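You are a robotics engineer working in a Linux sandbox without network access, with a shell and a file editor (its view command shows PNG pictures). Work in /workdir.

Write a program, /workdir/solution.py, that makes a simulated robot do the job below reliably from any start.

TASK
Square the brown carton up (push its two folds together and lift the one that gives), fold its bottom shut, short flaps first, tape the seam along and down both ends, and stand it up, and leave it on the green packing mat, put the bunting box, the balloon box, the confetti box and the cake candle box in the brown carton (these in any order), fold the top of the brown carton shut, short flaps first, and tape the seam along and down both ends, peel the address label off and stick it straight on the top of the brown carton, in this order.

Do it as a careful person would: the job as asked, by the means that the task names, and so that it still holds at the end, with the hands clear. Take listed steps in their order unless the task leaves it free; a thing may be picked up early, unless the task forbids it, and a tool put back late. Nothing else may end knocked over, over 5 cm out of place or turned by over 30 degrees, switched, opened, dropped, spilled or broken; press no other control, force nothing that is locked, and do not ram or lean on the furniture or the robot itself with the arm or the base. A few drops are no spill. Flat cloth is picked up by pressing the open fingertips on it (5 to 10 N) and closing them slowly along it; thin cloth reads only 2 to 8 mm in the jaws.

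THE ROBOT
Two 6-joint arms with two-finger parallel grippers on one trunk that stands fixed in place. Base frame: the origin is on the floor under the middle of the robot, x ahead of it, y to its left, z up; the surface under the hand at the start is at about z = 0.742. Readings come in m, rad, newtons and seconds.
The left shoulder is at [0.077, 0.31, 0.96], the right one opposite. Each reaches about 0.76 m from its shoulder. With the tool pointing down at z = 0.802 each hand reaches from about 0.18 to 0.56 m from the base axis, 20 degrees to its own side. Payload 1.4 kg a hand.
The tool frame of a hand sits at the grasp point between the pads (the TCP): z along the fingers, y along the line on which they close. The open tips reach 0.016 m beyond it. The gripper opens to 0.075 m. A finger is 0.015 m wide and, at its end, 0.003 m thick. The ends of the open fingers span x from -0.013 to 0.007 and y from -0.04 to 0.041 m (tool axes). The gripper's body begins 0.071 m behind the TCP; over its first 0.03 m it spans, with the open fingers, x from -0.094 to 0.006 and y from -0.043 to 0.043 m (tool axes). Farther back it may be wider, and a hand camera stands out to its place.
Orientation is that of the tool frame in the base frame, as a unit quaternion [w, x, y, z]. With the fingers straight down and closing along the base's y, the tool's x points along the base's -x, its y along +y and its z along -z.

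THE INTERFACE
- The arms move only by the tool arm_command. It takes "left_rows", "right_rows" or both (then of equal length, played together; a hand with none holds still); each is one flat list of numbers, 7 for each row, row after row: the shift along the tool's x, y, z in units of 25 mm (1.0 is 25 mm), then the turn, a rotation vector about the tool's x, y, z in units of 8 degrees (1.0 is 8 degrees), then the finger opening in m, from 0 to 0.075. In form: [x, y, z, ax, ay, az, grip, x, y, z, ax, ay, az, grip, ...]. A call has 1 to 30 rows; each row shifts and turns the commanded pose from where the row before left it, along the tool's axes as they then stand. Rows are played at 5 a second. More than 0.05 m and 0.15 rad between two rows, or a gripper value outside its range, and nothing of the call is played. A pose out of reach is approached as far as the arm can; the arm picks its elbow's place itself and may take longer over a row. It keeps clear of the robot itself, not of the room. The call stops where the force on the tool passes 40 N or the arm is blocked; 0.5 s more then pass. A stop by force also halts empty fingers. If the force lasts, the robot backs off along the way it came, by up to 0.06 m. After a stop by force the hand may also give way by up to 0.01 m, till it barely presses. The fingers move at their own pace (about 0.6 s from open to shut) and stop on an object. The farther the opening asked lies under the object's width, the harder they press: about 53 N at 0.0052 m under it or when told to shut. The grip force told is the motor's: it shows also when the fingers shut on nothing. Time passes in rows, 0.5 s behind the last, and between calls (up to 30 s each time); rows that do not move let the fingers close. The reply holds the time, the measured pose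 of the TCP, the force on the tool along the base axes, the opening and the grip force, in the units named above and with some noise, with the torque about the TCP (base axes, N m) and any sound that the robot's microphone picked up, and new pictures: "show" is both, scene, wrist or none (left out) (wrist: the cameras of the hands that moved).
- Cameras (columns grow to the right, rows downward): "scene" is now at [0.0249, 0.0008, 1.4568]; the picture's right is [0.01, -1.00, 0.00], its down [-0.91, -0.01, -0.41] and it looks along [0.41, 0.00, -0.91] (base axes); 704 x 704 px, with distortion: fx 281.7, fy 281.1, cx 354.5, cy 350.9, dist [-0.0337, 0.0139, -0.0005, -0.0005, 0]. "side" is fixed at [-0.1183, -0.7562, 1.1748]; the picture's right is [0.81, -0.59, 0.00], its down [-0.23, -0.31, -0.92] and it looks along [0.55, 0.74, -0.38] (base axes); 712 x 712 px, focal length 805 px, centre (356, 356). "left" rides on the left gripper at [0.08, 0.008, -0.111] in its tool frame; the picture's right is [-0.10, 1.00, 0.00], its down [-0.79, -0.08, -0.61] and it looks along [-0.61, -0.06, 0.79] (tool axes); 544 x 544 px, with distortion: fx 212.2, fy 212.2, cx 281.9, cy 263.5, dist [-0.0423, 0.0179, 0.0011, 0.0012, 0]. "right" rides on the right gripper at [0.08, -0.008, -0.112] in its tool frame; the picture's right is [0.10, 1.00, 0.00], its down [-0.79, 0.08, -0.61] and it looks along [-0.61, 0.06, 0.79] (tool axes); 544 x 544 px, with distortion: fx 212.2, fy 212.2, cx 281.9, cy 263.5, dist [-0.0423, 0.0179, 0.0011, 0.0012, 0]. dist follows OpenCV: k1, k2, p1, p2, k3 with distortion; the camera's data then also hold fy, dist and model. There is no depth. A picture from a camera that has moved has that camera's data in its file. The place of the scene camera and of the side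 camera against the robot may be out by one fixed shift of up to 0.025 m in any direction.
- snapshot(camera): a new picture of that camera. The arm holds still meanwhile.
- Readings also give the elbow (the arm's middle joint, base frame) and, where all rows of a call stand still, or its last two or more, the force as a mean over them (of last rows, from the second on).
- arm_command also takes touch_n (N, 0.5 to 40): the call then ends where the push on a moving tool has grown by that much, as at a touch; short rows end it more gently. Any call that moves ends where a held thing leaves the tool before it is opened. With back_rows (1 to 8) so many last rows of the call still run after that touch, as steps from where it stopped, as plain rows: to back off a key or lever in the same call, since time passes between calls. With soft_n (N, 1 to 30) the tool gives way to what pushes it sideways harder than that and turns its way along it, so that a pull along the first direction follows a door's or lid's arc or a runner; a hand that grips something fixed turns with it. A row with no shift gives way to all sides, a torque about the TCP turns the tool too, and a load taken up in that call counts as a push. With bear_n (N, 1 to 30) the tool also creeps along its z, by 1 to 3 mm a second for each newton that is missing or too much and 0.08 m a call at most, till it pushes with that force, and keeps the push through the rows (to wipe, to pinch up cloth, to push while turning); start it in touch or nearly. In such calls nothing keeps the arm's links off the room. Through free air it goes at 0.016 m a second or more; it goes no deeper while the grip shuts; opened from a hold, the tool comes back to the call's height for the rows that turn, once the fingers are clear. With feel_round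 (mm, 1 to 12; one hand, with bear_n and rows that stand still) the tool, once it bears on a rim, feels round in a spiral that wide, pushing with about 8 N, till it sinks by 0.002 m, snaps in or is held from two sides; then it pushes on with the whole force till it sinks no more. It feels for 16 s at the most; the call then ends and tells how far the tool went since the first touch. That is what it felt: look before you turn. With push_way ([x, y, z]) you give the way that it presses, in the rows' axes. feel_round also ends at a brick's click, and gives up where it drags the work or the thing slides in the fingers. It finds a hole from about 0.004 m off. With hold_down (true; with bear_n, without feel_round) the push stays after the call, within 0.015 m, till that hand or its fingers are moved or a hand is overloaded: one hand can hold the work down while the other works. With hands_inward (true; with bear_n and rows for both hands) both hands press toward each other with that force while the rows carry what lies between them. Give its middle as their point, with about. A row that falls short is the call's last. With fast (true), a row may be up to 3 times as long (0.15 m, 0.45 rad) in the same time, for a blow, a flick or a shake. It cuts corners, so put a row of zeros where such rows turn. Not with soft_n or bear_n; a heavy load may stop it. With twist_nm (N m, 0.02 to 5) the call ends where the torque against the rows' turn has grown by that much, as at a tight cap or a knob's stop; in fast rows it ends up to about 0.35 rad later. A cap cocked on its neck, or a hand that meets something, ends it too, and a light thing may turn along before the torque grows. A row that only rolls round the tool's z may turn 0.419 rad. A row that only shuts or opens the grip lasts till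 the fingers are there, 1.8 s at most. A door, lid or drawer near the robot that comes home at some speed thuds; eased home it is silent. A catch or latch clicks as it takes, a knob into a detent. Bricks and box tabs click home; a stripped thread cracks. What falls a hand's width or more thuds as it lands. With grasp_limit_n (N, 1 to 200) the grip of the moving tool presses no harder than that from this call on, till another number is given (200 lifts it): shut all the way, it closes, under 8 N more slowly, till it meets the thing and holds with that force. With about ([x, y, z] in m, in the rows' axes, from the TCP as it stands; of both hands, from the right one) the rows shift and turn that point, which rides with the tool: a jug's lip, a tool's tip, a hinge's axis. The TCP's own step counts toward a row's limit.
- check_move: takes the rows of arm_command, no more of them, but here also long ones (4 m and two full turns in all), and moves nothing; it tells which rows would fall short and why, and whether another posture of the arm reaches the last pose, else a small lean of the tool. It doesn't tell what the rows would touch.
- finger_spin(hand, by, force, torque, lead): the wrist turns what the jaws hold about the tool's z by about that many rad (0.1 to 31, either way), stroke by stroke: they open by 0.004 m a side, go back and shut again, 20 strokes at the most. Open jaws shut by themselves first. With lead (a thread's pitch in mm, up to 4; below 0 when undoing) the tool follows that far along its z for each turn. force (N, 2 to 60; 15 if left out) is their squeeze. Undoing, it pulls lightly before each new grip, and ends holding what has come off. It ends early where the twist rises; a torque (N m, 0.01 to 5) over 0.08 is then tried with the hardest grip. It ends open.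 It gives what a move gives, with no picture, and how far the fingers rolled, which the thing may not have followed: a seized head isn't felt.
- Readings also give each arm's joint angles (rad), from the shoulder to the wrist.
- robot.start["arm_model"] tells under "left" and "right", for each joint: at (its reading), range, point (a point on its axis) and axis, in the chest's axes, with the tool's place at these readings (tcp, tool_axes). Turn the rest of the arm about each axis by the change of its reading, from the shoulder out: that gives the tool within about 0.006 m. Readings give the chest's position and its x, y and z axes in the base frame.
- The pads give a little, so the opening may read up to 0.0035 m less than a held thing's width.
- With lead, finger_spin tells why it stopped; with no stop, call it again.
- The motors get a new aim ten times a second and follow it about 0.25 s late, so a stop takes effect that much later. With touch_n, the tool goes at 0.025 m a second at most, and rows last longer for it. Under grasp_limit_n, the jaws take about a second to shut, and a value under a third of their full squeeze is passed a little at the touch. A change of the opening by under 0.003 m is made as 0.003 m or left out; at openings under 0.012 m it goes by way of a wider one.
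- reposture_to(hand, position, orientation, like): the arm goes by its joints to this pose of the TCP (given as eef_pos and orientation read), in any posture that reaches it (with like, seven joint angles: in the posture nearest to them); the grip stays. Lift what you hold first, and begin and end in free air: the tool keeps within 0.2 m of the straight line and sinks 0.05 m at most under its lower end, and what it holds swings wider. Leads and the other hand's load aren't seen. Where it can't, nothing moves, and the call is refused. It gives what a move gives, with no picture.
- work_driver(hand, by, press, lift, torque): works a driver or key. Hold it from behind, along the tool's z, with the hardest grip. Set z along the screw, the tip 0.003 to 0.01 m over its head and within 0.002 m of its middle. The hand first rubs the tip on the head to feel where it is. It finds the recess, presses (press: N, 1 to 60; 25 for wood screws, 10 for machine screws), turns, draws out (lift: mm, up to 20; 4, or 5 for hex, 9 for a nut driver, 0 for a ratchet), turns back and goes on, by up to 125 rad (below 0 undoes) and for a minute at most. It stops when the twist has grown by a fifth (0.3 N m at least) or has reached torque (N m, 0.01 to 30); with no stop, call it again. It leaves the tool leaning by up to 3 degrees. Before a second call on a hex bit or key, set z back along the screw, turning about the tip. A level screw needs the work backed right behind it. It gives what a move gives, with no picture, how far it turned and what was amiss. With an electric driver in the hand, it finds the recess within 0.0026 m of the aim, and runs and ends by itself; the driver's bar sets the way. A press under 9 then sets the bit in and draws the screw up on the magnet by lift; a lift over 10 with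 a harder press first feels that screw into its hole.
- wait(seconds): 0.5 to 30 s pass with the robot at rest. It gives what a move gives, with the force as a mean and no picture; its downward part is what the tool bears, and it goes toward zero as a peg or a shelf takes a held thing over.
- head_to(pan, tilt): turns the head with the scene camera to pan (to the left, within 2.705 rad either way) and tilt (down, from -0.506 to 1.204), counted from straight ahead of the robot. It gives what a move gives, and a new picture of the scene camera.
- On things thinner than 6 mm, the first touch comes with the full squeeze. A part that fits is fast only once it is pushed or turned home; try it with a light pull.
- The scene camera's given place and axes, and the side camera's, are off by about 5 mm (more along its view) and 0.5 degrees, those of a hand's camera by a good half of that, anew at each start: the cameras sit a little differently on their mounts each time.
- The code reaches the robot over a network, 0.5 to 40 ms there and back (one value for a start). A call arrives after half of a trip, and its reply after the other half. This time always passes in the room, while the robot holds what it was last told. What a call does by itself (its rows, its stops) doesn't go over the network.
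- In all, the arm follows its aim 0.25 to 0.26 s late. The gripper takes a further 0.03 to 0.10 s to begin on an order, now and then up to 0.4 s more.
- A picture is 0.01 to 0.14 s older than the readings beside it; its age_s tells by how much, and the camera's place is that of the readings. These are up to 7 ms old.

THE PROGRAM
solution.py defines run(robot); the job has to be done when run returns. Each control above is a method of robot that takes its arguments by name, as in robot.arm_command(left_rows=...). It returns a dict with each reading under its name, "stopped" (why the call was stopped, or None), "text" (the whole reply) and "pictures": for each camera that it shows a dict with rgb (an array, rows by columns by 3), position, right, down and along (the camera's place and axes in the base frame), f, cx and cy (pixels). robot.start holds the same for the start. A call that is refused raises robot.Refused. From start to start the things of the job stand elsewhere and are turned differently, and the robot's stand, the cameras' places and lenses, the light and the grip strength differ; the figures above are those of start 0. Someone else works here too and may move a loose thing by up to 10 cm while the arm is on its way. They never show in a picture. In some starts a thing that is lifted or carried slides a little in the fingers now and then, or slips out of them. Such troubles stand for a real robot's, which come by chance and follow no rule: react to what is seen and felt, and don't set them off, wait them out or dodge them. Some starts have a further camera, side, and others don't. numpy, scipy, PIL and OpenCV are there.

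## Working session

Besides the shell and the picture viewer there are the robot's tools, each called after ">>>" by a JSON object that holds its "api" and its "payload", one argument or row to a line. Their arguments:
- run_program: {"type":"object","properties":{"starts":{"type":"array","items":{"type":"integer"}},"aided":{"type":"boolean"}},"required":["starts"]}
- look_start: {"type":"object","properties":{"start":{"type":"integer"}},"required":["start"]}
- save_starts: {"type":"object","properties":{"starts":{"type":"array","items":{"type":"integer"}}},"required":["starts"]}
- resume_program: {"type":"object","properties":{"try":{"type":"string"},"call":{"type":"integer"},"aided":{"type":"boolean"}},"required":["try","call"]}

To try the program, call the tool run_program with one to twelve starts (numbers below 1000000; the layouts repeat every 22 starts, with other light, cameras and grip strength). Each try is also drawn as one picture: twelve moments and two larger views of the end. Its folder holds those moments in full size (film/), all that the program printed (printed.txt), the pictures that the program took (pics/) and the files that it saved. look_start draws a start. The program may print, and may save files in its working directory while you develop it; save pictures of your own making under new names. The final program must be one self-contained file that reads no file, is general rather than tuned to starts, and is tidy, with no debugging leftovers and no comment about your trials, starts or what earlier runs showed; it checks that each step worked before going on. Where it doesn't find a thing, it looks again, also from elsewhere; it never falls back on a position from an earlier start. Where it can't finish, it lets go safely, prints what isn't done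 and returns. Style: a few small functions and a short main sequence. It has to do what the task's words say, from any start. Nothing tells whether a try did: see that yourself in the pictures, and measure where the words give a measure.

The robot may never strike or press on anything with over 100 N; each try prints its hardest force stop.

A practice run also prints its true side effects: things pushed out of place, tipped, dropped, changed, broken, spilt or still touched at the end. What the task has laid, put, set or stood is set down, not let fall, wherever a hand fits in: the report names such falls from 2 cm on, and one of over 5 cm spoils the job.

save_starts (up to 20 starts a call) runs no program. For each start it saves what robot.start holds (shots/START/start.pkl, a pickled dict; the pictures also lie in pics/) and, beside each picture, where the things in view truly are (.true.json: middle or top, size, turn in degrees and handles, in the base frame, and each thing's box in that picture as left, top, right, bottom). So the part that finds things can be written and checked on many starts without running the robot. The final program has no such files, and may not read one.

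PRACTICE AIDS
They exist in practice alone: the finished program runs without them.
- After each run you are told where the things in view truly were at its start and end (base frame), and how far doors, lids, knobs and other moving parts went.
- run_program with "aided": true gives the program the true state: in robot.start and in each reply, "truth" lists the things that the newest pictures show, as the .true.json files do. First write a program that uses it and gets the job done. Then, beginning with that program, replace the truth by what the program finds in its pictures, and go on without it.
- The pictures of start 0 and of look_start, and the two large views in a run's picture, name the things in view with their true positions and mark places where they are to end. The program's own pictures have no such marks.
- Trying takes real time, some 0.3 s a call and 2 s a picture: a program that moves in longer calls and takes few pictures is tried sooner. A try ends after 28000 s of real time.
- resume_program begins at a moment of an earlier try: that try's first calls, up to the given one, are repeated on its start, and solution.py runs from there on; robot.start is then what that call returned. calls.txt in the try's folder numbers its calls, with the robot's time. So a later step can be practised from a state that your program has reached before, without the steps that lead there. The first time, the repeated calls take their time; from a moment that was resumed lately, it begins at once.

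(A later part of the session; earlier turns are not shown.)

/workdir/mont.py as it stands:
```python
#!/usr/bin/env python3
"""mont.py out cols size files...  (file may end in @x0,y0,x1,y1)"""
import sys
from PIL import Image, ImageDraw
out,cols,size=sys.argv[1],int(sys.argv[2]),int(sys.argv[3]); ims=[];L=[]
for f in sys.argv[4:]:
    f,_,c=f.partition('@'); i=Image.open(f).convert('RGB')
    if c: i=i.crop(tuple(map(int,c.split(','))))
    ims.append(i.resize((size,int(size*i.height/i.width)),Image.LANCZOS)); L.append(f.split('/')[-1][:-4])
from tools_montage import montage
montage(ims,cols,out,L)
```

```bash
cd /workdir && cat src/c_move.py src/d_plan.py
```

```text
# ---------------------------------------------------------------- moving

class Hand:
    """One arm: its last commanded pose, and what is known of how its readings differ from the truth."""

    def __init__(self, side, reply):
        self.side, self.s = side, SIDE[side]
        self.read(reply)
        self.aim, self.grip, self.trim, self.load = self.reading, OPEN, np.zeros(3), np.zeros((0, 4))
        self.error, self.doubt = ERROR_MEAN.copy(), np.diag(ERROR_SPREAD**2)

    def read(self, reply):
        w, x, y, z = reply[self.side + "_orientation"]
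        self.reading = np.array(reply[self.side + "_eef_pos"]), Rotation.from_quat([x, y, z, w]).as_matrix()
        self.force = np.array(reply.get(self.side + "_mean force", reply[self.side + "_contact_force"]))
        self.torque, self.opening = np.array(reply[self.side + "_wrist_torque"]), reply[self.side + "_opening"]
        self.squeeze = reply[self.side + "_finger_force"]

    def offset(self, pose, terms=16):
        return error_terms(self.side, *pose)[:, :terms] @ self.error[:terms]

    def to_true(self, pose):
        e = self.offset(pose)
        return pose[0] + e[:3], rot(e[3:]) @ pose[1]

    def to_reading(self, pose):
        guess = pose
        for _ in range(2):
            e = self.offset(guess)
            guess = pose[0] - e[:3], rot(-e[3:]) @ pose[1]
        return guess

    def learn(self, H, seen, noise):
        gain = self.doubt @ H.T @ np.linalg.inv(H @ self.doubt @ H.T + noise)
        self.error = self.error + gain @ (seen - H @ self.error)
        self.doubt = self.doubt - gain @ H @ self.doubt

    def room(self, pose):
        return joints_for(self.side, *self.to_reading(pose))[1]

    def body(self, pose):
        """Balls that fill the arm, the hand and what it holds."""
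        held = np.column_stack([pose[0] + self.load[:, :3] @ pose[1].T, self.load[:, 3]])
        return np.vstack([balls(self.side, pose[:2], pose[2] if len(pose) > 2 else self.grip), held])

    @property
    def pose(self):
        return self.to_true(self.reading)

    def command(self, pose):
        """What to aim at so that the hand comes to this pose while it exerts the pose's force there."""
        p, R = self.to_reading(pose[:2])
        if len(pose) > 3:
            q = joints_for(self.side, p, R)[0]
            _, _, P, A = chain(self.side, q)
            wrench = np.r_[pose[3], np.cross(R[:, 2] * TIP, pose[3])] if len(pose[3]) == 3 else pose[3]
            p, R = chain(self.side, q + (GIVE + FLEX) * (np.cross(A, p - P) @ wrench[:3] + A @ wrench[3:]))[:2]
        return p + self.trim, R


class Rig:
    """The robot, with absolute moves in the frame in which the head camera sees the mat."""

    def __init__(self, robot):
        self.robot, self.reply = robot, robot.start
        self.left, self.right = self.hands = [Hand(side, robot.start) for side in SIDE]
        self.mat, self.things = None, {}

    def call(self, name, **args):
        self.reply = getattr(self.robot, name)(**args)
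        for hand in self.hands:
            if hand.side + "_eef_pos" in self.reply:
                hand.read(self.reply)
        return self.reply

    def play(self, tracks, **options):
        """Play one (pose as read, opening) a row for each hand; tell whether something stopped it."""
        length = max(len(track) for track in tracks.values())
        tracks = {hand: track + track[-1:] * (length - len(track)) for hand, track in tracks.items()}
        for first in range(0, length, 30):
            parts, args = {hand: track[first:first + 30] for hand, track in tracks.items()}, {}
            for hand, part in parts.items():
                (p, R), rows = hand.aim, []
                for (p1, R1), grip in part:
                    rows += [*(R.T @ (p1 - p) / 0.025), *(rotvec(R.T @ R1) / (8 * DEG)), grip]
                    p, R = p1, R1
                args[hand.side + "_rows"] = [float(v) for v in rows]
            reply = self.call("arm_command", **args, **options)
            stopped = reply["stopped"] or ("out of reach" if "out of reach" in reply["text"] else None)
            for hand, part in parts.items():
                if stopped and "measured one" in stopped:
                    hand.aim = hand.reading
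                elif stopped:
                    poses = [hand.aim] + [pose for pose, _ in part]
                    fine = [between(a, b, t) for a, b in zip(poses, poses[1:]) for t in np.linspace(0, 1, 11)]
                    hand.aim = min(fine, key=lambda pose: gap(pose, hand.reading))
                else:
                    hand.aim = part[-1][0]
                hand.grip = part[-1][1]
            if stopped:
                return stopped
        return None

    def move(self, paths, speed=0.2, turn=0.7, rest=0, **options):
        """Lead each hand through its waypoints (position, axes[, opening]), in step with the other."""
        legs = max(len(path) for path in paths.values())
        tracks = {hand: [] for hand in paths}
        last = {hand: (hand.aim, hand.grip) for hand in paths}
        for leg in range(legs):
            ends = {hand: (hand.command(path[leg]), path[leg][2] if len(path[leg]) > 2 else last[hand][1])
                    if leg < len(path) else last[hand] for hand, path in paths.items()}
            rows = max(rows_needed(last[hand][0], ends[hand][0], speed, turn) for hand in paths)
            for hand in paths:
                tracks[hand] += [(between(last[hand][0], ends[hand][0], (n + 1) / rows), ends[hand][1])
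                                 for n in range(rows)]
            last = ends
        for hand, track in tracks.items():
            if min(joints_for(hand.side, *pose)[1] for pose, _ in track) < 0:
                raise Failed(f"a move of the {hand.side} hand is out of reach")
            track += track[-1:] * rest
        return self.play(tracks, **options)

    def swing(self, goals, **options):
        """Bring each hand to its pose by turning all joints evenly."""
        tracks = {}
        for hand, goal in goals.items():
            if hand.room(goal[:2]) < 0:
                raise Failed(f"a pose of the {hand.side} hand is out of reach")
            hand.trim = np.zeros(3)
            grip = goal[2] if len(goal) > 2 else hand.grip
            tracks[hand] = [(pose, grip) for pose in sweep(hand.side, hand.aim, hand.command(goal))]
        return self.play(tracks, **options)

    def travel(self, hand, goal, blocks=()):
        """Bring a hand to a pose, round the things, these blocks and the other hand."""
        other = self.other(hand)
        vias = route(hand, goal, [*self.things.values(), *blocks], other.body(other.pose))
        hand.trim = np.zeros(3)
        aims = [hand.aim] + [hand.command(pose) for pose in [*vias, goal]]
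        track = [(pose, goal[2]) for a, b in zip(aims, aims[1:]) for pose in sweep(hand.side, a, b)]
        if self.play({hand: track}):
            raise Failed(f"the {hand.side} hand was stopped on its way")

    def other(self, hand):
        return self.right if hand is self.left else self.left

    def settle(self, poses, within=0.001, speed=0.1):
        """Go to poses in free air, and take out what the soft joints leave of the way."""
        for _ in range(4):
            self.move({hand: [pose] for hand, pose in poses.items()}, speed=speed, rest=1)
            misses = {hand: pose[0] - hand.pose[0] for hand, pose in poses.items()}
            if max(np.linalg.norm(miss) for miss in misses.values()) < within:
                break
            for hand, miss in misses.items():
                hand.trim = np.clip(hand.trim + 0.9 * miss, -0.04, 0.04)

    def grip(self, hand, opening, **options):
        self.play({hand: [(hand.aim, opening)] * 2}, **options)
        return hand.opening

    def look(self, hand):
        """A picture of the hand's camera, placed by the mat where that shows; the arm's errors are learnt from it."""
        raw, pivot = Camera(self.call("snapshot", camera=hand.side)["pictures"][hand.side]), hand.reading[0]
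        H = error_terms(hand.side, *hand.reading)
        slack = np.r_[[0.0008] * 3, [0.3 * DEG] * 3]
        spread = np.sqrt(np.diag(H @ hand.doubt @ H.T) + slack**2)
        known = H @ hand.error
        cam = raw.moved(known, pivot)
        fit = fit_to_mat(cam, self.mat, pivot + known[:3], 3 * spread, rough=spread[3:].max() > DEG)
        if fit is None or (abs(fit[0]) > 5 * spread).any():
            return cam
        hand.learn(H, known + fit[0], fit[1] + np.diag(slack**2))
        return cam.moved(fit[0], pivot + known[:3])


def gap(a, b):
    return np.linalg.norm(a[0] - b[0]) + 0.1 * np.linalg.norm(a[1] - b[1])


def sweep(side, a, b, pace=1.0):
    """Poses from a to b with all joints turning evenly, each within one row's reach of the last."""
    q0, q1 = joints_for(side, *a)[0], joints_for(side, *b)[0]
    poses = [chain(side, q0 + (q1 - q0) * t)[:2] for t in np.linspace(0, 1, 9)]
    rows = int(np.ceil(8 / pace * max(max(np.linalg.norm(b[0] - a[0]) / 0.042, np.linalg.norm(rotvec(a[1].T @ b[1])) / 0.135)
                                      for a, b in zip(poses, poses[1:])) + 1e-6))
    return [chain(side, q0 + (q1 - q0) * (n + 1) / rows)[:2] for n in range(rows)]


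def rows_needed(a, b, speed, turn):
    return int(max(1, np.ceil(np.linalg.norm(b[0] - a[0]) / (0.2 * speed) - 0.02),
                   np.ceil(np.linalg.norm(rotvec(a[1].T @ b[1])) / (0.2 * turn) - 0.02)))


def parked(hand):
    return V(0.2, 0.5 * hand.s, 0.99), rot(hand.s * 0.5 * Z) @ DOWN


def calibrate(rig):
    """Show each hand's camera the mat from several postures."""
    views = [(-0.07, 0.17, 0.17, -10, 25, 0), (-0.09, 0.10, 0.14, -75, 25, 20), (-0.12, 0.03, 0.13, -20, 5, -25),
             (-0.11, 0.14, 0.14, 50, 25, 25), (-0.02, 0.20, 0.15, -70, 20, -25), (-0.08, 0.12, 0.2, -30, 40, 0)]
    for hand in rig.hands:
        for x, y, z, yaw, pitch, roll in views:
            R = rot(hand.s * yaw * DEG * Z) @ rot(-pitch * DEG * Y) @ rot(hand.s * roll * DEG * X) @ DOWN
            p = rig.mat + V(x, hand.s * y, z)
            while hand.room((p, R)) < 0.1 and p[0] > 0.25:
                p = p - 0.02 * X
            if hand.room((p, R)) > 0.05:
                rig.swing({hand: (p, R)})
                rig.look(hand)
        rig.swing({hand: parked(hand)})


# ---------------------------------------------------------------- choosing poses

def level(yaw):
    return V(np.cos(yaw), np.sin(yaw), 0)


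def bearing(d):
    return np.arctan2(d[1], d[0])


def lean(yaw, pitch, camera=0):
    """Tool axes: fingers toward yaw and pitch below level; the camera under them (0), left (90) or right (-90)."""
    z, left = level(yaw * DEG) * np.cos(pitch * DEG) - Z * np.sin(pitch * DEG), level((yaw + 90) * DEG)
    return frame(z, np.cross(left, z) * np.cos(camera * DEG) + left * np.sin(camera * DEG))


def tips(p, R, opening=0.0):
    """The pose that has the middle of the fingertips at p."""
    return p - R[:, 2] * TIP, R, opening


def low_tip(p, R, opening):
    """The pose that has the lower finger's tip at p."""
    return tips(p + R[:, 1] * np.sign(R[2, 1]) * (opening / 2 + 0.0015), R, opening)


def apart(a, b):
    return (np.linalg.norm(a[:, None, :3] - b[None, :, :3], axis=2) - a[:, None, 3] - b[None, :, 3]).min()


def room_at(hand, pose, blocks, other=None):
    """The room that a pose leaves to the joints' limits and to the things around (m, roughly)."""
    room = joints_for(hand.side, *pose[:2])[1]
    if room < 0.03:
        return room - 1
    body = hand.body(pose)
    return min(0.15 * room, PLINTH.clearance(body), TABLE.clearance(body[10:]) + 0.01,
               1.0 if other is None else apart(body, other), *[block.clearance(body) for block in blocks])


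def margin(hand, path, blocks=(), other=None, floor=-1.0):
    least = 1.0
    for n, pose in enumerate(path):
        least = min(least, room_at(hand, pose, blocks, None if other is None else other[min(n, len(other) - 1)]))
        if least < floor:
            break
    return least


def route(hand, goal, blocks, other):
    """The poses by which to swing to the goal so that the way is short and keeps clear."""
    nodes, grip = [hand.pose, goal[:2]], goal[2]
    for p, R in nodes[:2]:
        back, out = -0.05 * R[:, 2], 0.08 * hand.s * Y
        nodes += [(p + step, R) for step in (0.05 * Z, 0.12 * Z, 0.2 * Z, back, back + 0.08 * Z, out + 0.08 * Z, out + 0.16 * Z)]
    nodes += [parked(hand), (V(0.33, 0.3 * hand.s, 1.06), lean(0, 55)), (V(0.3, 0.45 * hand.s, 0.98), lean(0, 55))]
    nodes = nodes[:2] + [node for node in nodes[2:] if hand.room(node) > 0.05]
    ends = min(room_at(hand, (*nodes[0], hand.grip), blocks, other), room_at(hand, goal, blocks, other), 0.003)
    queue, done = [(0.0, 0, (0,), True)], set()
    while queue:
        cost, last, way, checked = heapq.heappop(queue)
        if last in done:
            continue
        if not checked:
            rooms = np.array([room_at(hand, (*pose, grip), blocks, other) for pose in sweep(hand.side, nodes[way[-2]], nodes[last], 0.6)])
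            if rooms.min() > ends - 0.006:
                heapq.heappush(queue, (cost + (np.maximum(0, 0.03 - rooms) ** 2).sum() * 4000, last, way, True))
        elif last == 1:
            return [nodes[n] for n in way[1:-1]]
        else:
            done.add(last)
            for n in set(range(len(nodes))) - done:
                heapq.heappush(queue, (cost + 0.3 + 5 * gap(nodes[last], nodes[n]), n, way + (n,), False))
    raise Failed(f"the {hand.side} hand finds no free way")


def choose(hand, options, blocks=(), other=None, enough=0.025):
    """The first of these paths that leaves enough room, or else the one that leaves most."""
    best, most = None, -np.inf
    for path in options:
        room = margin(hand, path, blocks, other, most)
        if room > most:
            best, most = path, room
        if most >= enough:
            break
    say('   choose', hand.side, '%.3f' % most, best[0][1][:, 2], best[0][1][:, 0])  # DEV
    if most < -0.01:
        raise Failed(f"there is no room for the {hand.side} hand")
    return best


def bodies(hand, path):
    return [hand.body(pose) for pose in path]


def leanings(hand, p, pitches=(60, 50, 70, 40), turns=(0, 20, -20, 40, -40)):
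    """Easy tool axes for touching the point p from above."""
    ahead = bearing(p - shoulder(hand.side)) / DEG
    return [lean(ahead - hand.s * turn, pitch) for turn in turns for pitch in pitches]


def raised(pose, height):
    return (pose[0] + height * Z, *pose[1:])


def pushing(pose, force):
    return (*pose[:3], force)


def backed(pose, distance, opening=None):
    return pose[0] - pose[1][:, 2] * distance, pose[1], pose[2] if opening is None else opening


def choose_hand(rig, ways, blocks, enough=0.025):
    """The hand, and the path of those that ways offers for it, that leave most room."""
    offers = []
    for hand in rig.hands:
        with contextlib.suppress(Failed):
            path = choose(hand, ways(hand), blocks, enough=enough)
            offers.append((min(margin(hand, path, blocks), enough) - 0.01 * gap(hand.pose, path[0]), hand, path))
    if not offers:
        raise Failed("neither hand has room")
    return max(offers, key=lambda offer: offer[0])[1:]


def park(rig, hand, carton):
    if gap(hand.pose, parked(hand)) > 0.03:
        rig.travel(hand, (*parked(hand), hand.grip), carton.blocks())
```

```bash
cd /workdir && cat src/e_carton.py src/h_square.py src/z_dev.py; cat build.sh last.sh dry.py
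```

```text
# ---------------------------------------------------------------- the carton

LONG, WIDE, TALL, BOARD, FLAP = 0.21, 0.15, 0.101, 0.0035, 0.076
WALLS = ("front", "right", "back", "left")
BOTTOM, TOP = -1, 1


class Carton:
    """The carton: the middle of its front wall's inside, its axes (along, bottom to top, front to back) and its folds."""

    def __init__(self, p, R, skew=2 * DEG, flaps=None):
        self.p, self.R, self.skew = np.asarray(p, float), R, skew
        self.flaps = flaps or {(wall, end): 0.0 for wall in WALLS for end in (BOTTOM, TOP)}

    def but(self, **changes):
        other = copy.copy(self)
        other.flaps = dict(self.flaps)
        vars(other).update(changes)
        return other

    def spot(self, u, v, w):
        return self.p + self.R @ V(u, v, w)

    @property
    def middle(self):
        return self.spot(WIDE / 2 * np.cos(self.skew), 0, WIDE / 2 * np.sin(self.skew))

    def placed(self, middle, R):
        return self.but(p=middle - R @ self.R.T @ (self.middle - self.p), R=R)

    def wall(self, name):
        """The wall as a block: its x runs round the carton, its z points inward."""
        side, k = WIDE * V(np.cos(self.skew), 0, np.sin(self.skew)), WALLS.index(name)
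        corners = [-X * LONG / 2, X * LONG / 2, X * LONG / 2 + side, -X * LONG / 2 + side]
        a, b = corners[k], corners[(k + 1) % 4]
        along = unit(b - a)
        inward = np.cross(along, Y)
        return Block(self.spot(*((a + b) / 2 - inward * BOARD / 2)), self.R @ np.column_stack([along, Y, inward]),
                     V(np.linalg.norm(b - a) / 2, TALL / 2 - BOARD * (k % 2), BOARD / 2))

    def on_flap(self, name, end, angle=None):
        """The middle of the flap's crease, the way to its free edge, and the way that it folds."""
        wall, angle = self.wall(name), self.flaps[name, end] if angle is None else angle
        out, inward = wall.R[:, 1] * end, wall.R[:, 2]
        return (wall.p + out * wall.half[1], out * np.cos(angle) + inward * np.sin(angle),
                inward * np.cos(angle) - out * np.sin(angle))

    def flap(self, name, end):
        crease, out, inward = self.on_flap(name, end)
        return Block(crease + out * FLAP / 2, np.column_stack([np.cross(out, inward), out, inward]),
                     V(self.wall(name).half[0] - 0.003, FLAP / 2, BOARD / 2))

    def blocks(self):
        return [self.wall(name) for name in WALLS] + [self.flap(*key) for key in self.flaps]


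# ---------------------------------------------------------------- squaring the carton up

LYING = np.column_stack([-Y, X, Z])


def raise_flap(rig, carton):
    """Slip a fingertip between the two layers and bend the upper flap up, to bare the lower one."""
    u, v, _ = carton.R.T
    yaw, things = bearing(v) / DEG, list(rig.things.values())
    hand = rig.right if yaw > -15 else rig.left
    holder = rig.other(hand)

    def lift(R):
        arc = [pushing(low_tip(carton.spot(0.085, -0.0365 - FLAP * np.cos(a), 0.0027 + FLAP * np.sin(a)), R, OPEN),
                       5 * (np.cos(a) * Z + np.sin(a) * v) * (a > 0)) for a in np.linspace(0, 60, 7) * DEG]
        return [low_tip(carton.spot(0.085, -0.139, 0.0027), R, OPEN)] + arc

    path = choose(hand, [lift(lean(yaw - hand.s * turn, pitch, 90 * hand.s)) for pitch in (38, 32)
                         for turn in (10, 0, 20, -10, 30, -20, 40, 50, 60)], things, enough=0.02)
    holds = [[tips(carton.spot(0.09 - holder.s * 0.055, -0.02, 0.01), R)]
             for R in leanings(holder, carton.middle, turns=(20, 40, 60, 0, 80), pitches=(60, 50, 45))]
    hold = choose(holder, [way * len(path) for way in holds], things, bodies(hand, path), enough=0.015)[0]
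    rig.travel(holder, raised(hold, 0.03), carton.blocks())
    rig.travel(hand, raised(path[0], 0.03), carton.blocks())
    rig.move({holder: [hold, pushing(hold, -16 * Z)], hand: [raised(path[0], 0.008)]}, speed=0.08)
    rig.settle({hand: path[0]}, within=0.0007)
    rig.move({hand: [path[1]]}, speed=0.03)
    rig.move({hand: path[2:]}, speed=0.07, rest=1)
    rig.move({hand: [(path[-1][0] - 0.04 * v + 0.02 * Z, *path[-1][1:3])], holder: [hold, raised(hold, 0.06)]}, speed=0.1)


def shift(rig, carton, goal):
    """Take the raised flap and draw the carton over the mat to lie like goal."""
    crease, out, inward = carton.on_flap("back", BOTTOM)
    turn, things = wrap(bearing(goal.R[:, 1]) - bearing(carton.R[:, 1])), list(rig.things.values())

    def ways(hand):
        for swing in (0, 20, -20, 40, -40, 60, -60):
            z = rot(inward * swing * DEG * hand.s) @ -out
            R = frame(z, np.cross(inward, z) * -hand.s)
            p = crease + out * 0.056 + carton.R[:, 0] * np.clip((carton.middle - crease) @ carton.R[:, 0], -0.05, 0.05)
            poses = [(carton.middle + (goal.middle - carton.middle) * t + rot(Z * turn * t) @ (p - carton.middle),
                      rot(Z * turn * t) @ R, 0.0) for t in np.linspace(0, 1, 5)]
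            yield [backed(poses[0], 0.05, 0.03), (p, R, 0.03), *poses, (*poses[-1][:2], 0.03), backed(poses[-1], 0.045, 0.03)]

    hand, path = choose_hand(rig, ways, things)
    park(rig, rig.other(hand), carton)
    rig.travel(hand, path[0], carton.blocks())
    rig.move({hand: path[1:2]}, speed=0.1)
    rig.grip(hand, 0.0, grasp_limit_n=30)
    say('   pinch', hand.opening)  # DEV
    rig.move({hand: [raised(pose, 0.012) for pose in path[2:-2]] + [path[-3]]}, speed=0.08, turn=0.4, rest=1)
    rig.grip(hand, 0.03)
    rig.move({hand: path[-1:]}, speed=0.1)


def fold_walls(rig, carton, angle):
    """Hold the lower layer down, push the free fold toward the other and lift it along its arc up to angle."""
    left, right = rig.hands
    (u, v, _), things = carton.R.T, list(rig.things.values())
    flat = carton.skew < 20 * DEG
    pins = [tips(carton.spot(0.074 if flat else -0.035, -0.098, 0.001), lean(bearing(v) / DEG - turn, 38, 90))
            for turn in ((15, 10, 20) if flat else (5, 15, 25))]
    before, pin = choose(left, [[backed(pin, 0.055), pin] for pin in pins], things, enough=0.015)

    def on_wall(a, R, off=0.0):
        along, out = u * np.cos(a) + Z * np.sin(a), u * np.sin(a) - Z * np.cos(a)
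        return tips(carton.spot(LONG / 2, 0, 0) + along * 0.135 + out * (0.006 + off), R)

    def arc(R):
        angles = np.linspace(max(carton.skew, 8 * DEG), angle, 12)
        start = [tips(carton.spot(0.275, 0, -0.0005), R), pushing(tips(carton.spot(0.249, 0, -0.0005), R), -4 * u)]
        if not flat:
            start = [raised(on_wall(carton.skew, R, 0.01), -0.0)] * 2
            start[0] = (start[0][0] + 0.04 * u, R, 0.0)
        return start + [pushing(on_wall(a, R), 3.5 * (Z * np.cos(a) - u * np.sin(a))) for a in angles]

    path = choose(right, [arc(rot(Z * turn * DEG) @ frame(-Z * np.sin(pitch * DEG) - u * np.cos(pitch * DEG), -v))
                          for pitch in ((50, 45) if flat else (35, 40)) for turn in (0, -20, -40)], things, bodies(left, [pin]))
    rig.travel(right, raised(path[0], 0.02), carton.blocks())
    rig.travel(left, before, carton.blocks())
    rig.move({left: [raised(pin, 0.005), pin, pushing(pin, -15 * Z + 3 * v)]}, speed=0.08)
    rig.settle({right: path[0]})
    rig.move({right: path[1:]}, speed=0.07, rest=1)
    tell(rig, 'folded')  # DEV
    back = np.linspace(angle, max(angle - 72 * DEG, 15 * DEG), 7)
    rig.move({right: [on_wall(a, path[0][1]) for a in back] + [(on_wall(back[-1], path[0][1])[0] + 0.05 * u, path[0][1])]}, speed=0.1)
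    rig.move({left: [pin, raised(pin, 0.005), before]}, speed=0.1)


def carry(rig, carton, goal, angle, force=9):
    """Squeeze the carton between the hands by its end walls, turn it about its length, and set it down like goal."""
    rest = rotvec(goal.R @ (rot(Y * angle) @ carton.R).T)
    steps = [carton.placed(V(*(carton.middle + (goal.middle - carton.middle) * t)[:2], rig.mat[2] + 0.165),
                           rot(rest * t) @ rot(Y * angle * t) @ carton.R) for t in np.linspace(0, 1, int(abs(angle) / 0.39) + 1)]
    steps, paths = [carton, *steps, goal], {}

    def squeezes(hand):
        name = "left" if hand.s * carton.R[1, 0] < 0 else "right"
        walls = [step.wall(name) for step in steps]
        for tilt, turn, side in product((30, 20, 40), range(0, 360, 15), (1, -1)):
            d = level(turn * DEG)
            R, at = frame(Z * np.cos(tilt * DEG) + d * np.sin(tilt * DEG), d * side), -Z * (BOARD / 2 + 0.005 * np.sin(tilt * DEG))
            way = [pushing(tips(wall.p + wall.R @ at, wall.R @ R, OPEN), wall.R[:, 2] * force + 0.5 * Z) for wall in walls]
            yield [tips(walls[0].p + walls[0].R @ (at - 0.03 * Z), way[0][1], OPEN), *way,
                   tips(walls[-1].p + walls[-1].R @ (at - 0.03 * Z), way[-1][1], OPEN)]

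    for hand in rig.hands:
        paths[hand] = choose(hand, squeezes(hand), list(rig.things.values()))
        rig.travel(hand, paths[hand][0], carton.blocks())
    rig.move({hand: [path[1][:3], path[1]] for hand, path in paths.items()}, speed=0.05, rest=1)
    tell(rig, 'squeezed')  # DEV
    rig.move({hand: path[2:-1] for hand, path in paths.items()}, speed=0.08, turn=0.4, rest=1)
    tell(rig, 'down')  # DEV
    rig.move({hand: [path[-2][:3], path[-1]] for hand, path in paths.items()}, speed=0.05)


# ================================================================ dev harness
import pickle, os, sys, json, traceback, time
np.set_printoptions(precision=3, suppress=True, linewidth=170)
LOG = open('log.txt', 'w'); DRY = False
def say(*a):
    print(*a, file=LOG); LOG.flush()
class Counted:
    def __init__(s, robot, n=0): s.r = robot; s.n = n; s.start = robot.start; s.truth = {}; s.note(robot.start)
    def note(s, r):
        s.now = {t['name']: t for t in r.get('truth', [])}
        s.truth.update(s.now)
    def __getattr__(s, name):
        f = getattr(s.r, name)
        def g(**k):
            r = f(**k); s.n += 1; s.note(r)
            if r.get('stopped'): say('   [%d] stop:' % s.n, str(r['stopped'])[:150])
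            for line in r.get('text', '').split('\n'):
                if not line.startswith(('left_', 'right_', 'clock', 'chest', 'head', 'left joints', 'right joints', 'stopped in', 'stops so', 'taken')) and line: say('   [%d] text:' % s.n, line[:200])
            return r
        return g
class Packer(pickle.Pickler):
    def persistent_id(s,o):
        return (type(o).__name__,o.__dict__) if globals().get(type(o).__name__) is type(o) and hasattr(o,'__dict__') else None
class Unpacker(pickle.Unpickler):
    def persistent_load(s,k):
        o=globals()[k[0]].__new__(globals()[k[0]]); o.__dict__.update(k[1]); return o
def checkpoint(rig, name, **state):
    robot, reply = rig.robot, rig.reply; rig.robot = rig.reply = None
    f=open(f'cp_{name}.pkl', 'wb'); Packer(f,4).dump(dict(n=robot.n, truth=robot.truth, rig={k: v for k, v in rig.__dict__.items() if k not in ('left', 'right', 'hands')}, hands=[h.__dict__ for h in rig.hands], state=state)); f.close()
    rig.robot, rig.reply = robot, reply; say('== checkpoint', name, 'call', robot.n)
def restore(robot, path):
    d = Unpacker(open(path, 'rb')).load(); c = Counted(robot, d['n']); c.truth = {**d['truth'], **c.truth}
    rig = Rig.__new__(Rig); rig.things={}; rig.__dict__.update(d['rig']); rig.robot, rig.reply = c, robot.start
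    rig.hands = [Hand.__new__(Hand) for _ in range(2)]
    for h, s in zip(rig.hands, d['hands']): h.trim=np.zeros(3); h.load=np.zeros((0,4)); h.__dict__.update(s)
    rig.left, rig.right = rig.hands
    globals()['RIG'] = rig
    return rig, d['state']
def tell(rig, tag='', cams=('side',), names=None):
    T = {}
    for c in cams:
        rig.call('snapshot', camera=c); T.update(rig.robot.now)
    out = []
    for n, t in T.items():
        if 'now' in t: out.append(n[13:].replace(' flap', '').replace('bottom', 'B').replace('top', 'T') + '=%.0f' % t['now'])
        elif n in (names or ('brown carton',)): out.append('%s %s y%s t%s' % (n, t.get('centre'), t.get('yaw'), t.get('tilt')))
    out = [o.replace('brown carton','C').replace('front ','f').replace('back ','b').replace('left ','l').replace('right ','r') for o in out if not o.endswith(('=0','=-0')) and not o.startswith('back wall')]
    say('[%d]' % rig.robot.n, tag, 'L', rig.left.pose[0], rig.left.force.round(0), 'R', rig.right.pose[0], rig.right.force.round(0), ' '.join(sorted(out)))
    return T
def run(robot):
    try: experiment(robot)
    except Exception: say(traceback.format_exc()); print('EXC')
    pickle.dump(DATA,open('data.pkl','wb'))
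DATA=[]; _play=Rig.play
def play(rig,tracks,**o):
    r=_play(rig,tracks,**o)
    if not r:
        for h in rig.hands: DATA.append((h.side,h.aim,h.reading,h.force,h.torque))
    return r
Rig.play=play
def tip(p,Rm,g=0.0): return (p-Rm[:,2]*TIP,Rm,g)
def flat(T):
    c=T['brown carton']; C=V(*c['centre'][:2],0.742); a=c['yaw']*DEG; u=V(np.cos(a),np.sin(a),0); return C,u,np.cross(Z,u)
def stiff(rig,h):
    q0=joints_for(h.side,*h.aim)[0]; q1=joints_for(h.side,*h.reading)[0]; p,_,P,A=chain(h.side,q1); J=np.vstack([np.cross(A,p-P).T,A.T])
    say('     ',h.side,'dq',q1-q0,'tau',(J.T@np.r_[h.force,rig.reply[h.side+'_wrist_torque']]).round(2))
def chk(h,pose,tag=''):
    b=balls(h.side,pose[:2],pose[2] if len(pose)>2 else 0); say('   chk',tag,h.side,'room %.2f plinth %.3f table %.3f'%(h.room(pose[:2]),PLINTH.clearance(b),TABLE.clearance(b[4:])))
def fresh(robot):
    rig=Rig(Counted(robot)); globals()['RIG']=rig; return rig
def low(p,Rm,g=0.075):
    "pose that puts the lower finger's tip at p"
    up=Rm[:,1]*np.sign(Rm[2,1]); return (p-Rm[:,2]*TIP+up*(g/2+0.0015),Rm,g)
def campose(at, target, up):
    "tool pose that puts the hand camera at `at`, with `target` in the free upper part of the picture; `up`: where tool x points"
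    d=unit(target-at); R=frame(d,up)@rot(Y*12*DEG); return at-R@CAMERA,R
def merit(h,pose,blocks=()):
    b=balls(h.side,pose[:2],pose[2] if len(pose)>2 else 0)
    return min(h.room(pose[:2])*0.1,PLINTH.clearance(b),TABLE.clearance(b[4:]),*[k.clearance(b) for k in blocks])
def bestview(h,at,target,other=None,blocks=()):
    d=unit(target-at); e=unit(np.cross(d,V(0.3,0.2,1))); out=[]
    ob=balls(other.side,other.pose,other.opening) if other else None
    for a in np.arange(0,360,15)*DEG:
        for t in (-5,0,5):
            R=frame(d,rot(d*a)@e)@rot(Y*t*DEG); pose=(at-R@CAMERA,R,0.075); m=merit(h,pose,blocks)
            if other:
                b=balls(h.side,pose[:2],0.075); m=min(m,(np.linalg.norm(b[:,None,:3]-ob[None,:,:3],axis=2)-b[:,None,3]-ob[None,:,3]).min())
            out.append((m,pose))
    m,pose=max(out,key=lambda o:o[0]); say('   view merit %.3f'%m,pose[0]); return pose if m>0.005 else None
def truth_blocks(T,gun=None):
    out=[]
    for n,t in T.items():
        if n.endswith(' box') or n in ('label feeder','red tape gun'): out.append(Block(t['centre'],rot(Z*t['yaw']*DEG),V(*t['size'])/2))
    if gun and 'red tape gun' not in T: out.append(Block(V(gun[0],gun[1],0.769),rot(Z*gun[2]*DEG),V(0.307,0.125,0.058)/2))
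    return out
def angles(T): return {n[13:].replace(' flap','').replace('bottom','B').replace('top','T'):t['now'] for n,t in T.items() if 'now' in t}
def true_carton(rig,guess=None,cams=('side','scene'),tag='see'):
    if DRY: return guess
    T=tell(rig,tag,cams); old=rig.robot.truth; c=guess.but() if guess else None
    if c is None:
        C,u,v=flat(old); c=Carton(C+BOARD*Z,np.column_stack([u,v,Z]))
    for n,t in T.items():
        w=n.split()
        if 'now' not in t: continue
        if w[3]=='wall': c.skew=(180-t['now'] if w[2]=='back' else t['now'])*DEG
        else: c.flaps[w[2],1 if w[3]=='top' else -1]=t['now']*DEG
    def res(x):
        k=c.but(p=c.p+x[:3],R=rot(x[3:])@c.R); out=[]
        for n,t in T.items():
            w=n.split()
            if n=='brown carton': out+=[*(k.wall('front').p-t['centre'])]
            elif 'now' in t: out+=[*((k.wall(w[2]) if w[3]=='wall' else k.flap(w[2],1 if w[3]=='top' else -1)).p-t['centre'])]
        return np.r_[out,x*1e-4]
    f=least_squares(res,np.zeros(6)); x=f.x
    if abs(f.fun).max()>0.002: say('   true_carton misfit %.4f'%abs(f.fun).max())
    return c.but(p=c.p+x[:3],R=rot(x[3:])@c.R)
def flatten(c):
    "the same carton with its axes snapped to the level"
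    k=np.argmax(abs(c.R[2])); n=c.R[:,k]*np.sign(c.R[2,k]); ax=np.cross(n,Z)
    return c.placed(c.middle,rot(ax)@c.R)
#!/bin/bash
cd /workdir; cat src/[a-y]_*.py src/z_dev.py $1 > solution.py; python3 -m py_compile solution.py
#!/bin/bash
# last.sh: print the newest run's log and make a montage of its side pictures
cd /workdir; d=$(ls -d runs/*/ | tail -1); echo $d; cat $d/log.txt | cut -c1-330
rm -f v/m1.png; cam=${1:-side}; cols=${2:-4}; size=${3:-400}; crop=${4:+@$4}
./mont.py v/m1.png $cols $size $(ls $d/pics/*_$cam.png | grep -v /000_ | tail -${5:-16} | sed "s/$/$crop/")
#!/usr/bin/env python3
"""Runs solution.py against a kinematic stand-in, to catch reach errors and typos."""
import os,sys,pickle,numpy as np
from scipy.spatial.transform import Rotation
sys.path.insert(0,"/workdir"); os.makedirs('/tmp/dry',exist_ok=True); os.chdir('/tmp/dry')
G={}; exec(compile(open('/workdir/solution.py').read(),'solution.py','exec'),G)
class Mock:
    Refused=RuntimeError
    def __init__(s):
        s.start=pickle.load(open('/workdir/shots/%s/start.pkl'%(sys.argv[1] if len(sys.argv)>1 else 7),'rb')); s.P={}; s.g={}
    def reply(s,pics=()):
        r=dict(s.start); r['stopped']=None; r['text']=''; r['truth']=[]
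        for h in G['RIG'].hands:
            p,R=s.P.get(h.side,h.aim); x,y,z,w=Rotation.from_matrix(R).as_quat()
            r[h.side+'_eef_pos']=list(p); r[h.side+'_orientation']=[w,x,y,z]; r[h.side+'_opening']=s.g.get(h.side,h.grip)
        return r
    def arm_command(s,**k):
        for h in G['RIG'].hands:
            rows=np.reshape(k.get(h.side+'_rows',[]),(-1,7)); p,R=h.aim
            for r in rows:
                assert np.linalg.norm(r[:3])*0.025<0.0501*(3 if k.get('fast') else 1) and (np.linalg.norm(r[3:6])*8*np.pi/180<0.1501*(3 if k.get('fast') else 1) or np.linalg.norm(r[3:5])<1e-6) and 0<=r[6]<=0.075,r
                p=p+R@r[:3]*0.025; R=R@G['rot'](r[3:6]*8*np.pi/180); s.g[h.side]=r[6]
            s.P[h.side]=(p,R)
        return s.reply()
    def __getattr__(s,n): return lambda **k: s.reply()
G['DRY']=True
G['run'](Mock())
t=open('log.txt').read().split('\n'); print('\n'.join(l[:220] for l in t if not l.startswith(('[','      ')) or l.startswith('[np') or '-v' in sys.argv)[-2500:])
```

>>> {"api": "resume_program", "payload": {
  "try": "006_start7",
  "call": 25,
  "aided": true
}}

```text
start 7: the program ran to its end; ended at 150 s after 52 calls; force stops 1, the hardest at 40 N; side effects: none; picture: runs/036_start7/film.png
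truly, at the start (base frame, m): brown carton middle [0.454, 0.11, 0.744], turned -88.0 degrees; green packing mat top [0.435, 0.05, 0.742], turned -90.0 degrees; bunting box middle [0.458, 0.515, 0.755], turned 44.0 degrees; brown carton inside top [0.41, 0.109, 0.82], turned -88.0 degrees; balloon box middle [0.323, -0.36, 0.758], turned -169.0 degrees; confetti box middle [0.325, -0.263, 0.757], turned -109.0 degrees; cake candle box middle [0.379, 0.318, 0.751], turned 25.0 degrees; address label middle [0.562, 0.345, 0.816], turned -98.0 degrees; brown carton back bottom flap middle [0.37, -0.042, 0.753], turned to 0.0 degrees (shut 90.0, open 0.0); brown carton left bottom flap middle [0.369, 0.138, 0.75], turned to 0.0 degrees (shut 90.0, open 0.0); brown carton right bottom flap middle [0.374, -0.072, 0.746], turned to -0.0 degrees (shut 90.0, open 0.0); brown carton front bottom flap middle [0.366, 0.107, 0.744], turned to 0.0 degrees (shut 90.0, open 0.0); brown carton left wall middle [0.454, 0.14, 0.75], turned to 2.0 degrees (shut 90.0, open 0.0); brown carton back wall middle [0.459, -0.04, 0.753], turned to 178.0 degrees (shut 90.0, open 0.0); brown carton left top flap middle [0.539, 0.142, 0.75], turned to 0.0 degrees (shut 90.0, open 0.0); label feeder middle [0.588, 0.341, 0.777], turned -98.0 degrees
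truly, at the end (base frame, m): brown carton middle [0.478, 0.029, 0.744], turned -88.0 degrees; green packing mat top [0.435, 0.05, 0.742], turned -90.0 degrees; bunting box middle [0.458, 0.515, 0.755], turned 44.0 degrees; balloon box middle [0.323, -0.36, 0.758], turned -169.0 degrees; confetti box middle [0.325, -0.263, 0.757], turned -109.0 degrees; cake candle box middle [0.379, 0.318, 0.751], turned 25.0 degrees; address label middle [0.562, 0.345, 0.816], turned -98.0 degrees; brown carton left wall middle [0.476, 0.121, 0.82], turned to 79.1 degrees (shut 90.0, open 0.0); brown carton right wall middle [0.481, -0.092, 0.819], turned to 79.1 degrees (shut 90.0, open 0.0); brown carton right bottom flap middle [0.397, -0.094, 0.819], turned to -0.0 degrees (shut 90.0, open 0.0); brown carton left bottom flap middle [0.391, 0.119, 0.82], turned to 0.1 degrees (shut 90.0, open 0.0); brown carton left top flap middle [0.561, 0.124, 0.82], turned to 0.0 degrees (shut 90.0, open 0.0); brown carton right top flap middle [0.566, -0.09, 0.819], turned to 0.3 degrees (shut 90.0, open 0.0); brown carton back wall middle [0.479, 0.001, 0.895], turned to 100.9 degrees (shut 90.0, open 0.0); brown carton back bottom flap middle [0.396, -0.002, 0.915], turned to -31.3 degrees (shut 90.0, open 0.0); brown carton front bottom flap middle [0.389, 0.026, 0.744], turned to -0.0 degrees (shut 90.0, open 0.0)
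truly, parts that move: brown carton back bottom flap turns from 90 (shut) to 0 (open) degrees: 0 at the start, -68.4 to 0 on the way, -31.3 at the end; brown carton left bottom flap turns from 90 (shut) to 0 (open) degrees: 0 at the start, 0 to 0.1 on the way, 0.1 at the end; brown carton right bottom flap turns from 90 (shut) to 0 (open) degrees: -0 at the start, -0 to -0 on the way, -0 at the end; brown carton front bottom flap turns from 90 (shut) to 0 (open) degrees: 0 at the start, 0 to 0.1 on the way, -0 at the end; brown carton left wall turns from 90 (shut) to 0 (open) degrees: 2 at the start, 2 to 87.2 on the way, 79.1 at the end; brown carton back wall turns from 90 (shut) to 0 (open) degrees: 178 at the start, 45 to 178 on the way, 100.9 at the end; brown carton left top flap turns from 90 (shut) to 0 (open) degrees: 0 at the start, 0 to 0 on the way, 0 at the end; brown carton front top flap turns from 90 (shut) to 0 (open) degrees: 0 at the start, 0 to 0.9 on the way, 0.9 at the end
EXC
```

```bash
cd /workdir && ./last.sh side 3 480
```

```text
runs/036_start7/
   choose right 0.022 [ 0.78  -0.11  -0.616] [-0.139 -0.99  -0.   ]
   choose left 0.022 [-0.285 -0.647 -0.707] [ 0.285  0.647 -0.707]
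[35] see L [0.44  0.084 0.826] [ 0.  1. -0.] R [0.356 0.018 0.872] [ 0.  1. -0.] C [0.455, 0.11, 0.744] y-88.0 t0 bB=-32 lwall=2
   choose left 0.016 [ 0.788  0.365 -0.497] [-0.317  0.931  0.181]
   choose right 0.010 [ 0.807 -0.319 -0.497] [-0.263 -0.948  0.181]
   pinch 0.0028
[44] see L [0.346 0.009 0.803] [0. 0. 0.] R [ 0.199 -0.5    0.987] [ 1. -1. -1.] C [0.479, 0.125, 0.744] y-90.0 t0 bB=-32 lwall=2
   choose left 0.010 [ 0.74  -0.27  -0.616] [ 0.343  0.94  -0.   ]
   choose right 0.021 [ 0.     0.643 -0.766] [-1.     0.001 -0.   ]
[50] folded L [0.367 0.061 0.753] [-4. -0. 17.] R [0.478 0.003 0.896] [ 3. -1.  0.] C [0.477, 0.129, 0.744] y-89.0 t0 bB=-32 rwall=87
[54] see L [0.328 0.069 0.79 ] [ 0. -1. -1.] R [ 0.478 -0.171  0.79 ] [-1.  0.  0.] C [0.477, 0.129, 0.744] y-89.0 t0 bB=-32 lwall=31 rwall=31
   choose left 0.071 [ 0.851  0.02  -0.525] [-0.024  1.    -0.   ]
   choose right 0.071 [ 0.851  0.02  -0.525] [ 0.024 -1.     0.   ]
   pinch 0.0028
[63] see L [ 0.335 -0.06   0.876] [ 0. -2. -1.] R [ 0.199 -0.5    0.99 ] [-0. -0. -0.] C [0.47, 0.019, 0.744] y-90.0 t0 bB=-31 lwall=31 rwall=31
== checkpoint half call 63
   choose left 0.005 [ 0.713 -0.336 -0.616] [ 0.426  0.905 -0.   ]
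   choose right 0.015 [ 0.003  0.766 -0.643] [-1.     0.004  0.   ]
[70] folded L [0.358 0.066 0.752] [ 1.  1. 13.] R [0.472 0.009 0.851] [  2. -16.  16.] C [0.478, 0.029, 0.744] y-88.0 t0 bB=-31 fT=1 rwall=135
[74] see L [0.323 0.077 0.791] [-1. -1. -2.] R [ 0.47  -0.188  0.885] [-0.  0.  1.] C [0.478, 0.029, 0.744] y-88.0 t0 bB=-31 lwall=79 rwall=79
== checkpoint square call 74
   choose left 0.011 [ 0.522 -0.837 -0.164] [-0.853 -0.513 -0.095]
   choose right 0.002 [ 0.433  0.85  -0.301] [-0.555  0.515  0.653]
   [77] stop: stopped in row 14 (right hand): the force on the tool passed its limit at 40 N (the readings are from after the stop); the commanded pose is now the m
Traceback (most recent call last):
  File "solution.py", line 845, in run
    try: experiment(robot)
         ~~~~~~~~~~^^^^^^^
  File "solution.py", line 927, in experiment
    carry(rig,c,goal,90*DEG); c=true_carton(rig,goal)
    ~~~~~^^^^^^^^^^^^^^^^^^^
  File "solution.py", line 787, in carry
    rig.travel(hand, paths[hand][0], carton.blocks())
    ~~~~~~~~~~^^^^^^^^^^^^^^^^^^^^^^^^^^^^^^^^^^^^^^^
  File "solution.py", line 420, in travel
    raise Failed(f"the {hand.side} hand was stopped on its way")
<run_path>.Failed: the right hand was stopped on its way
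```

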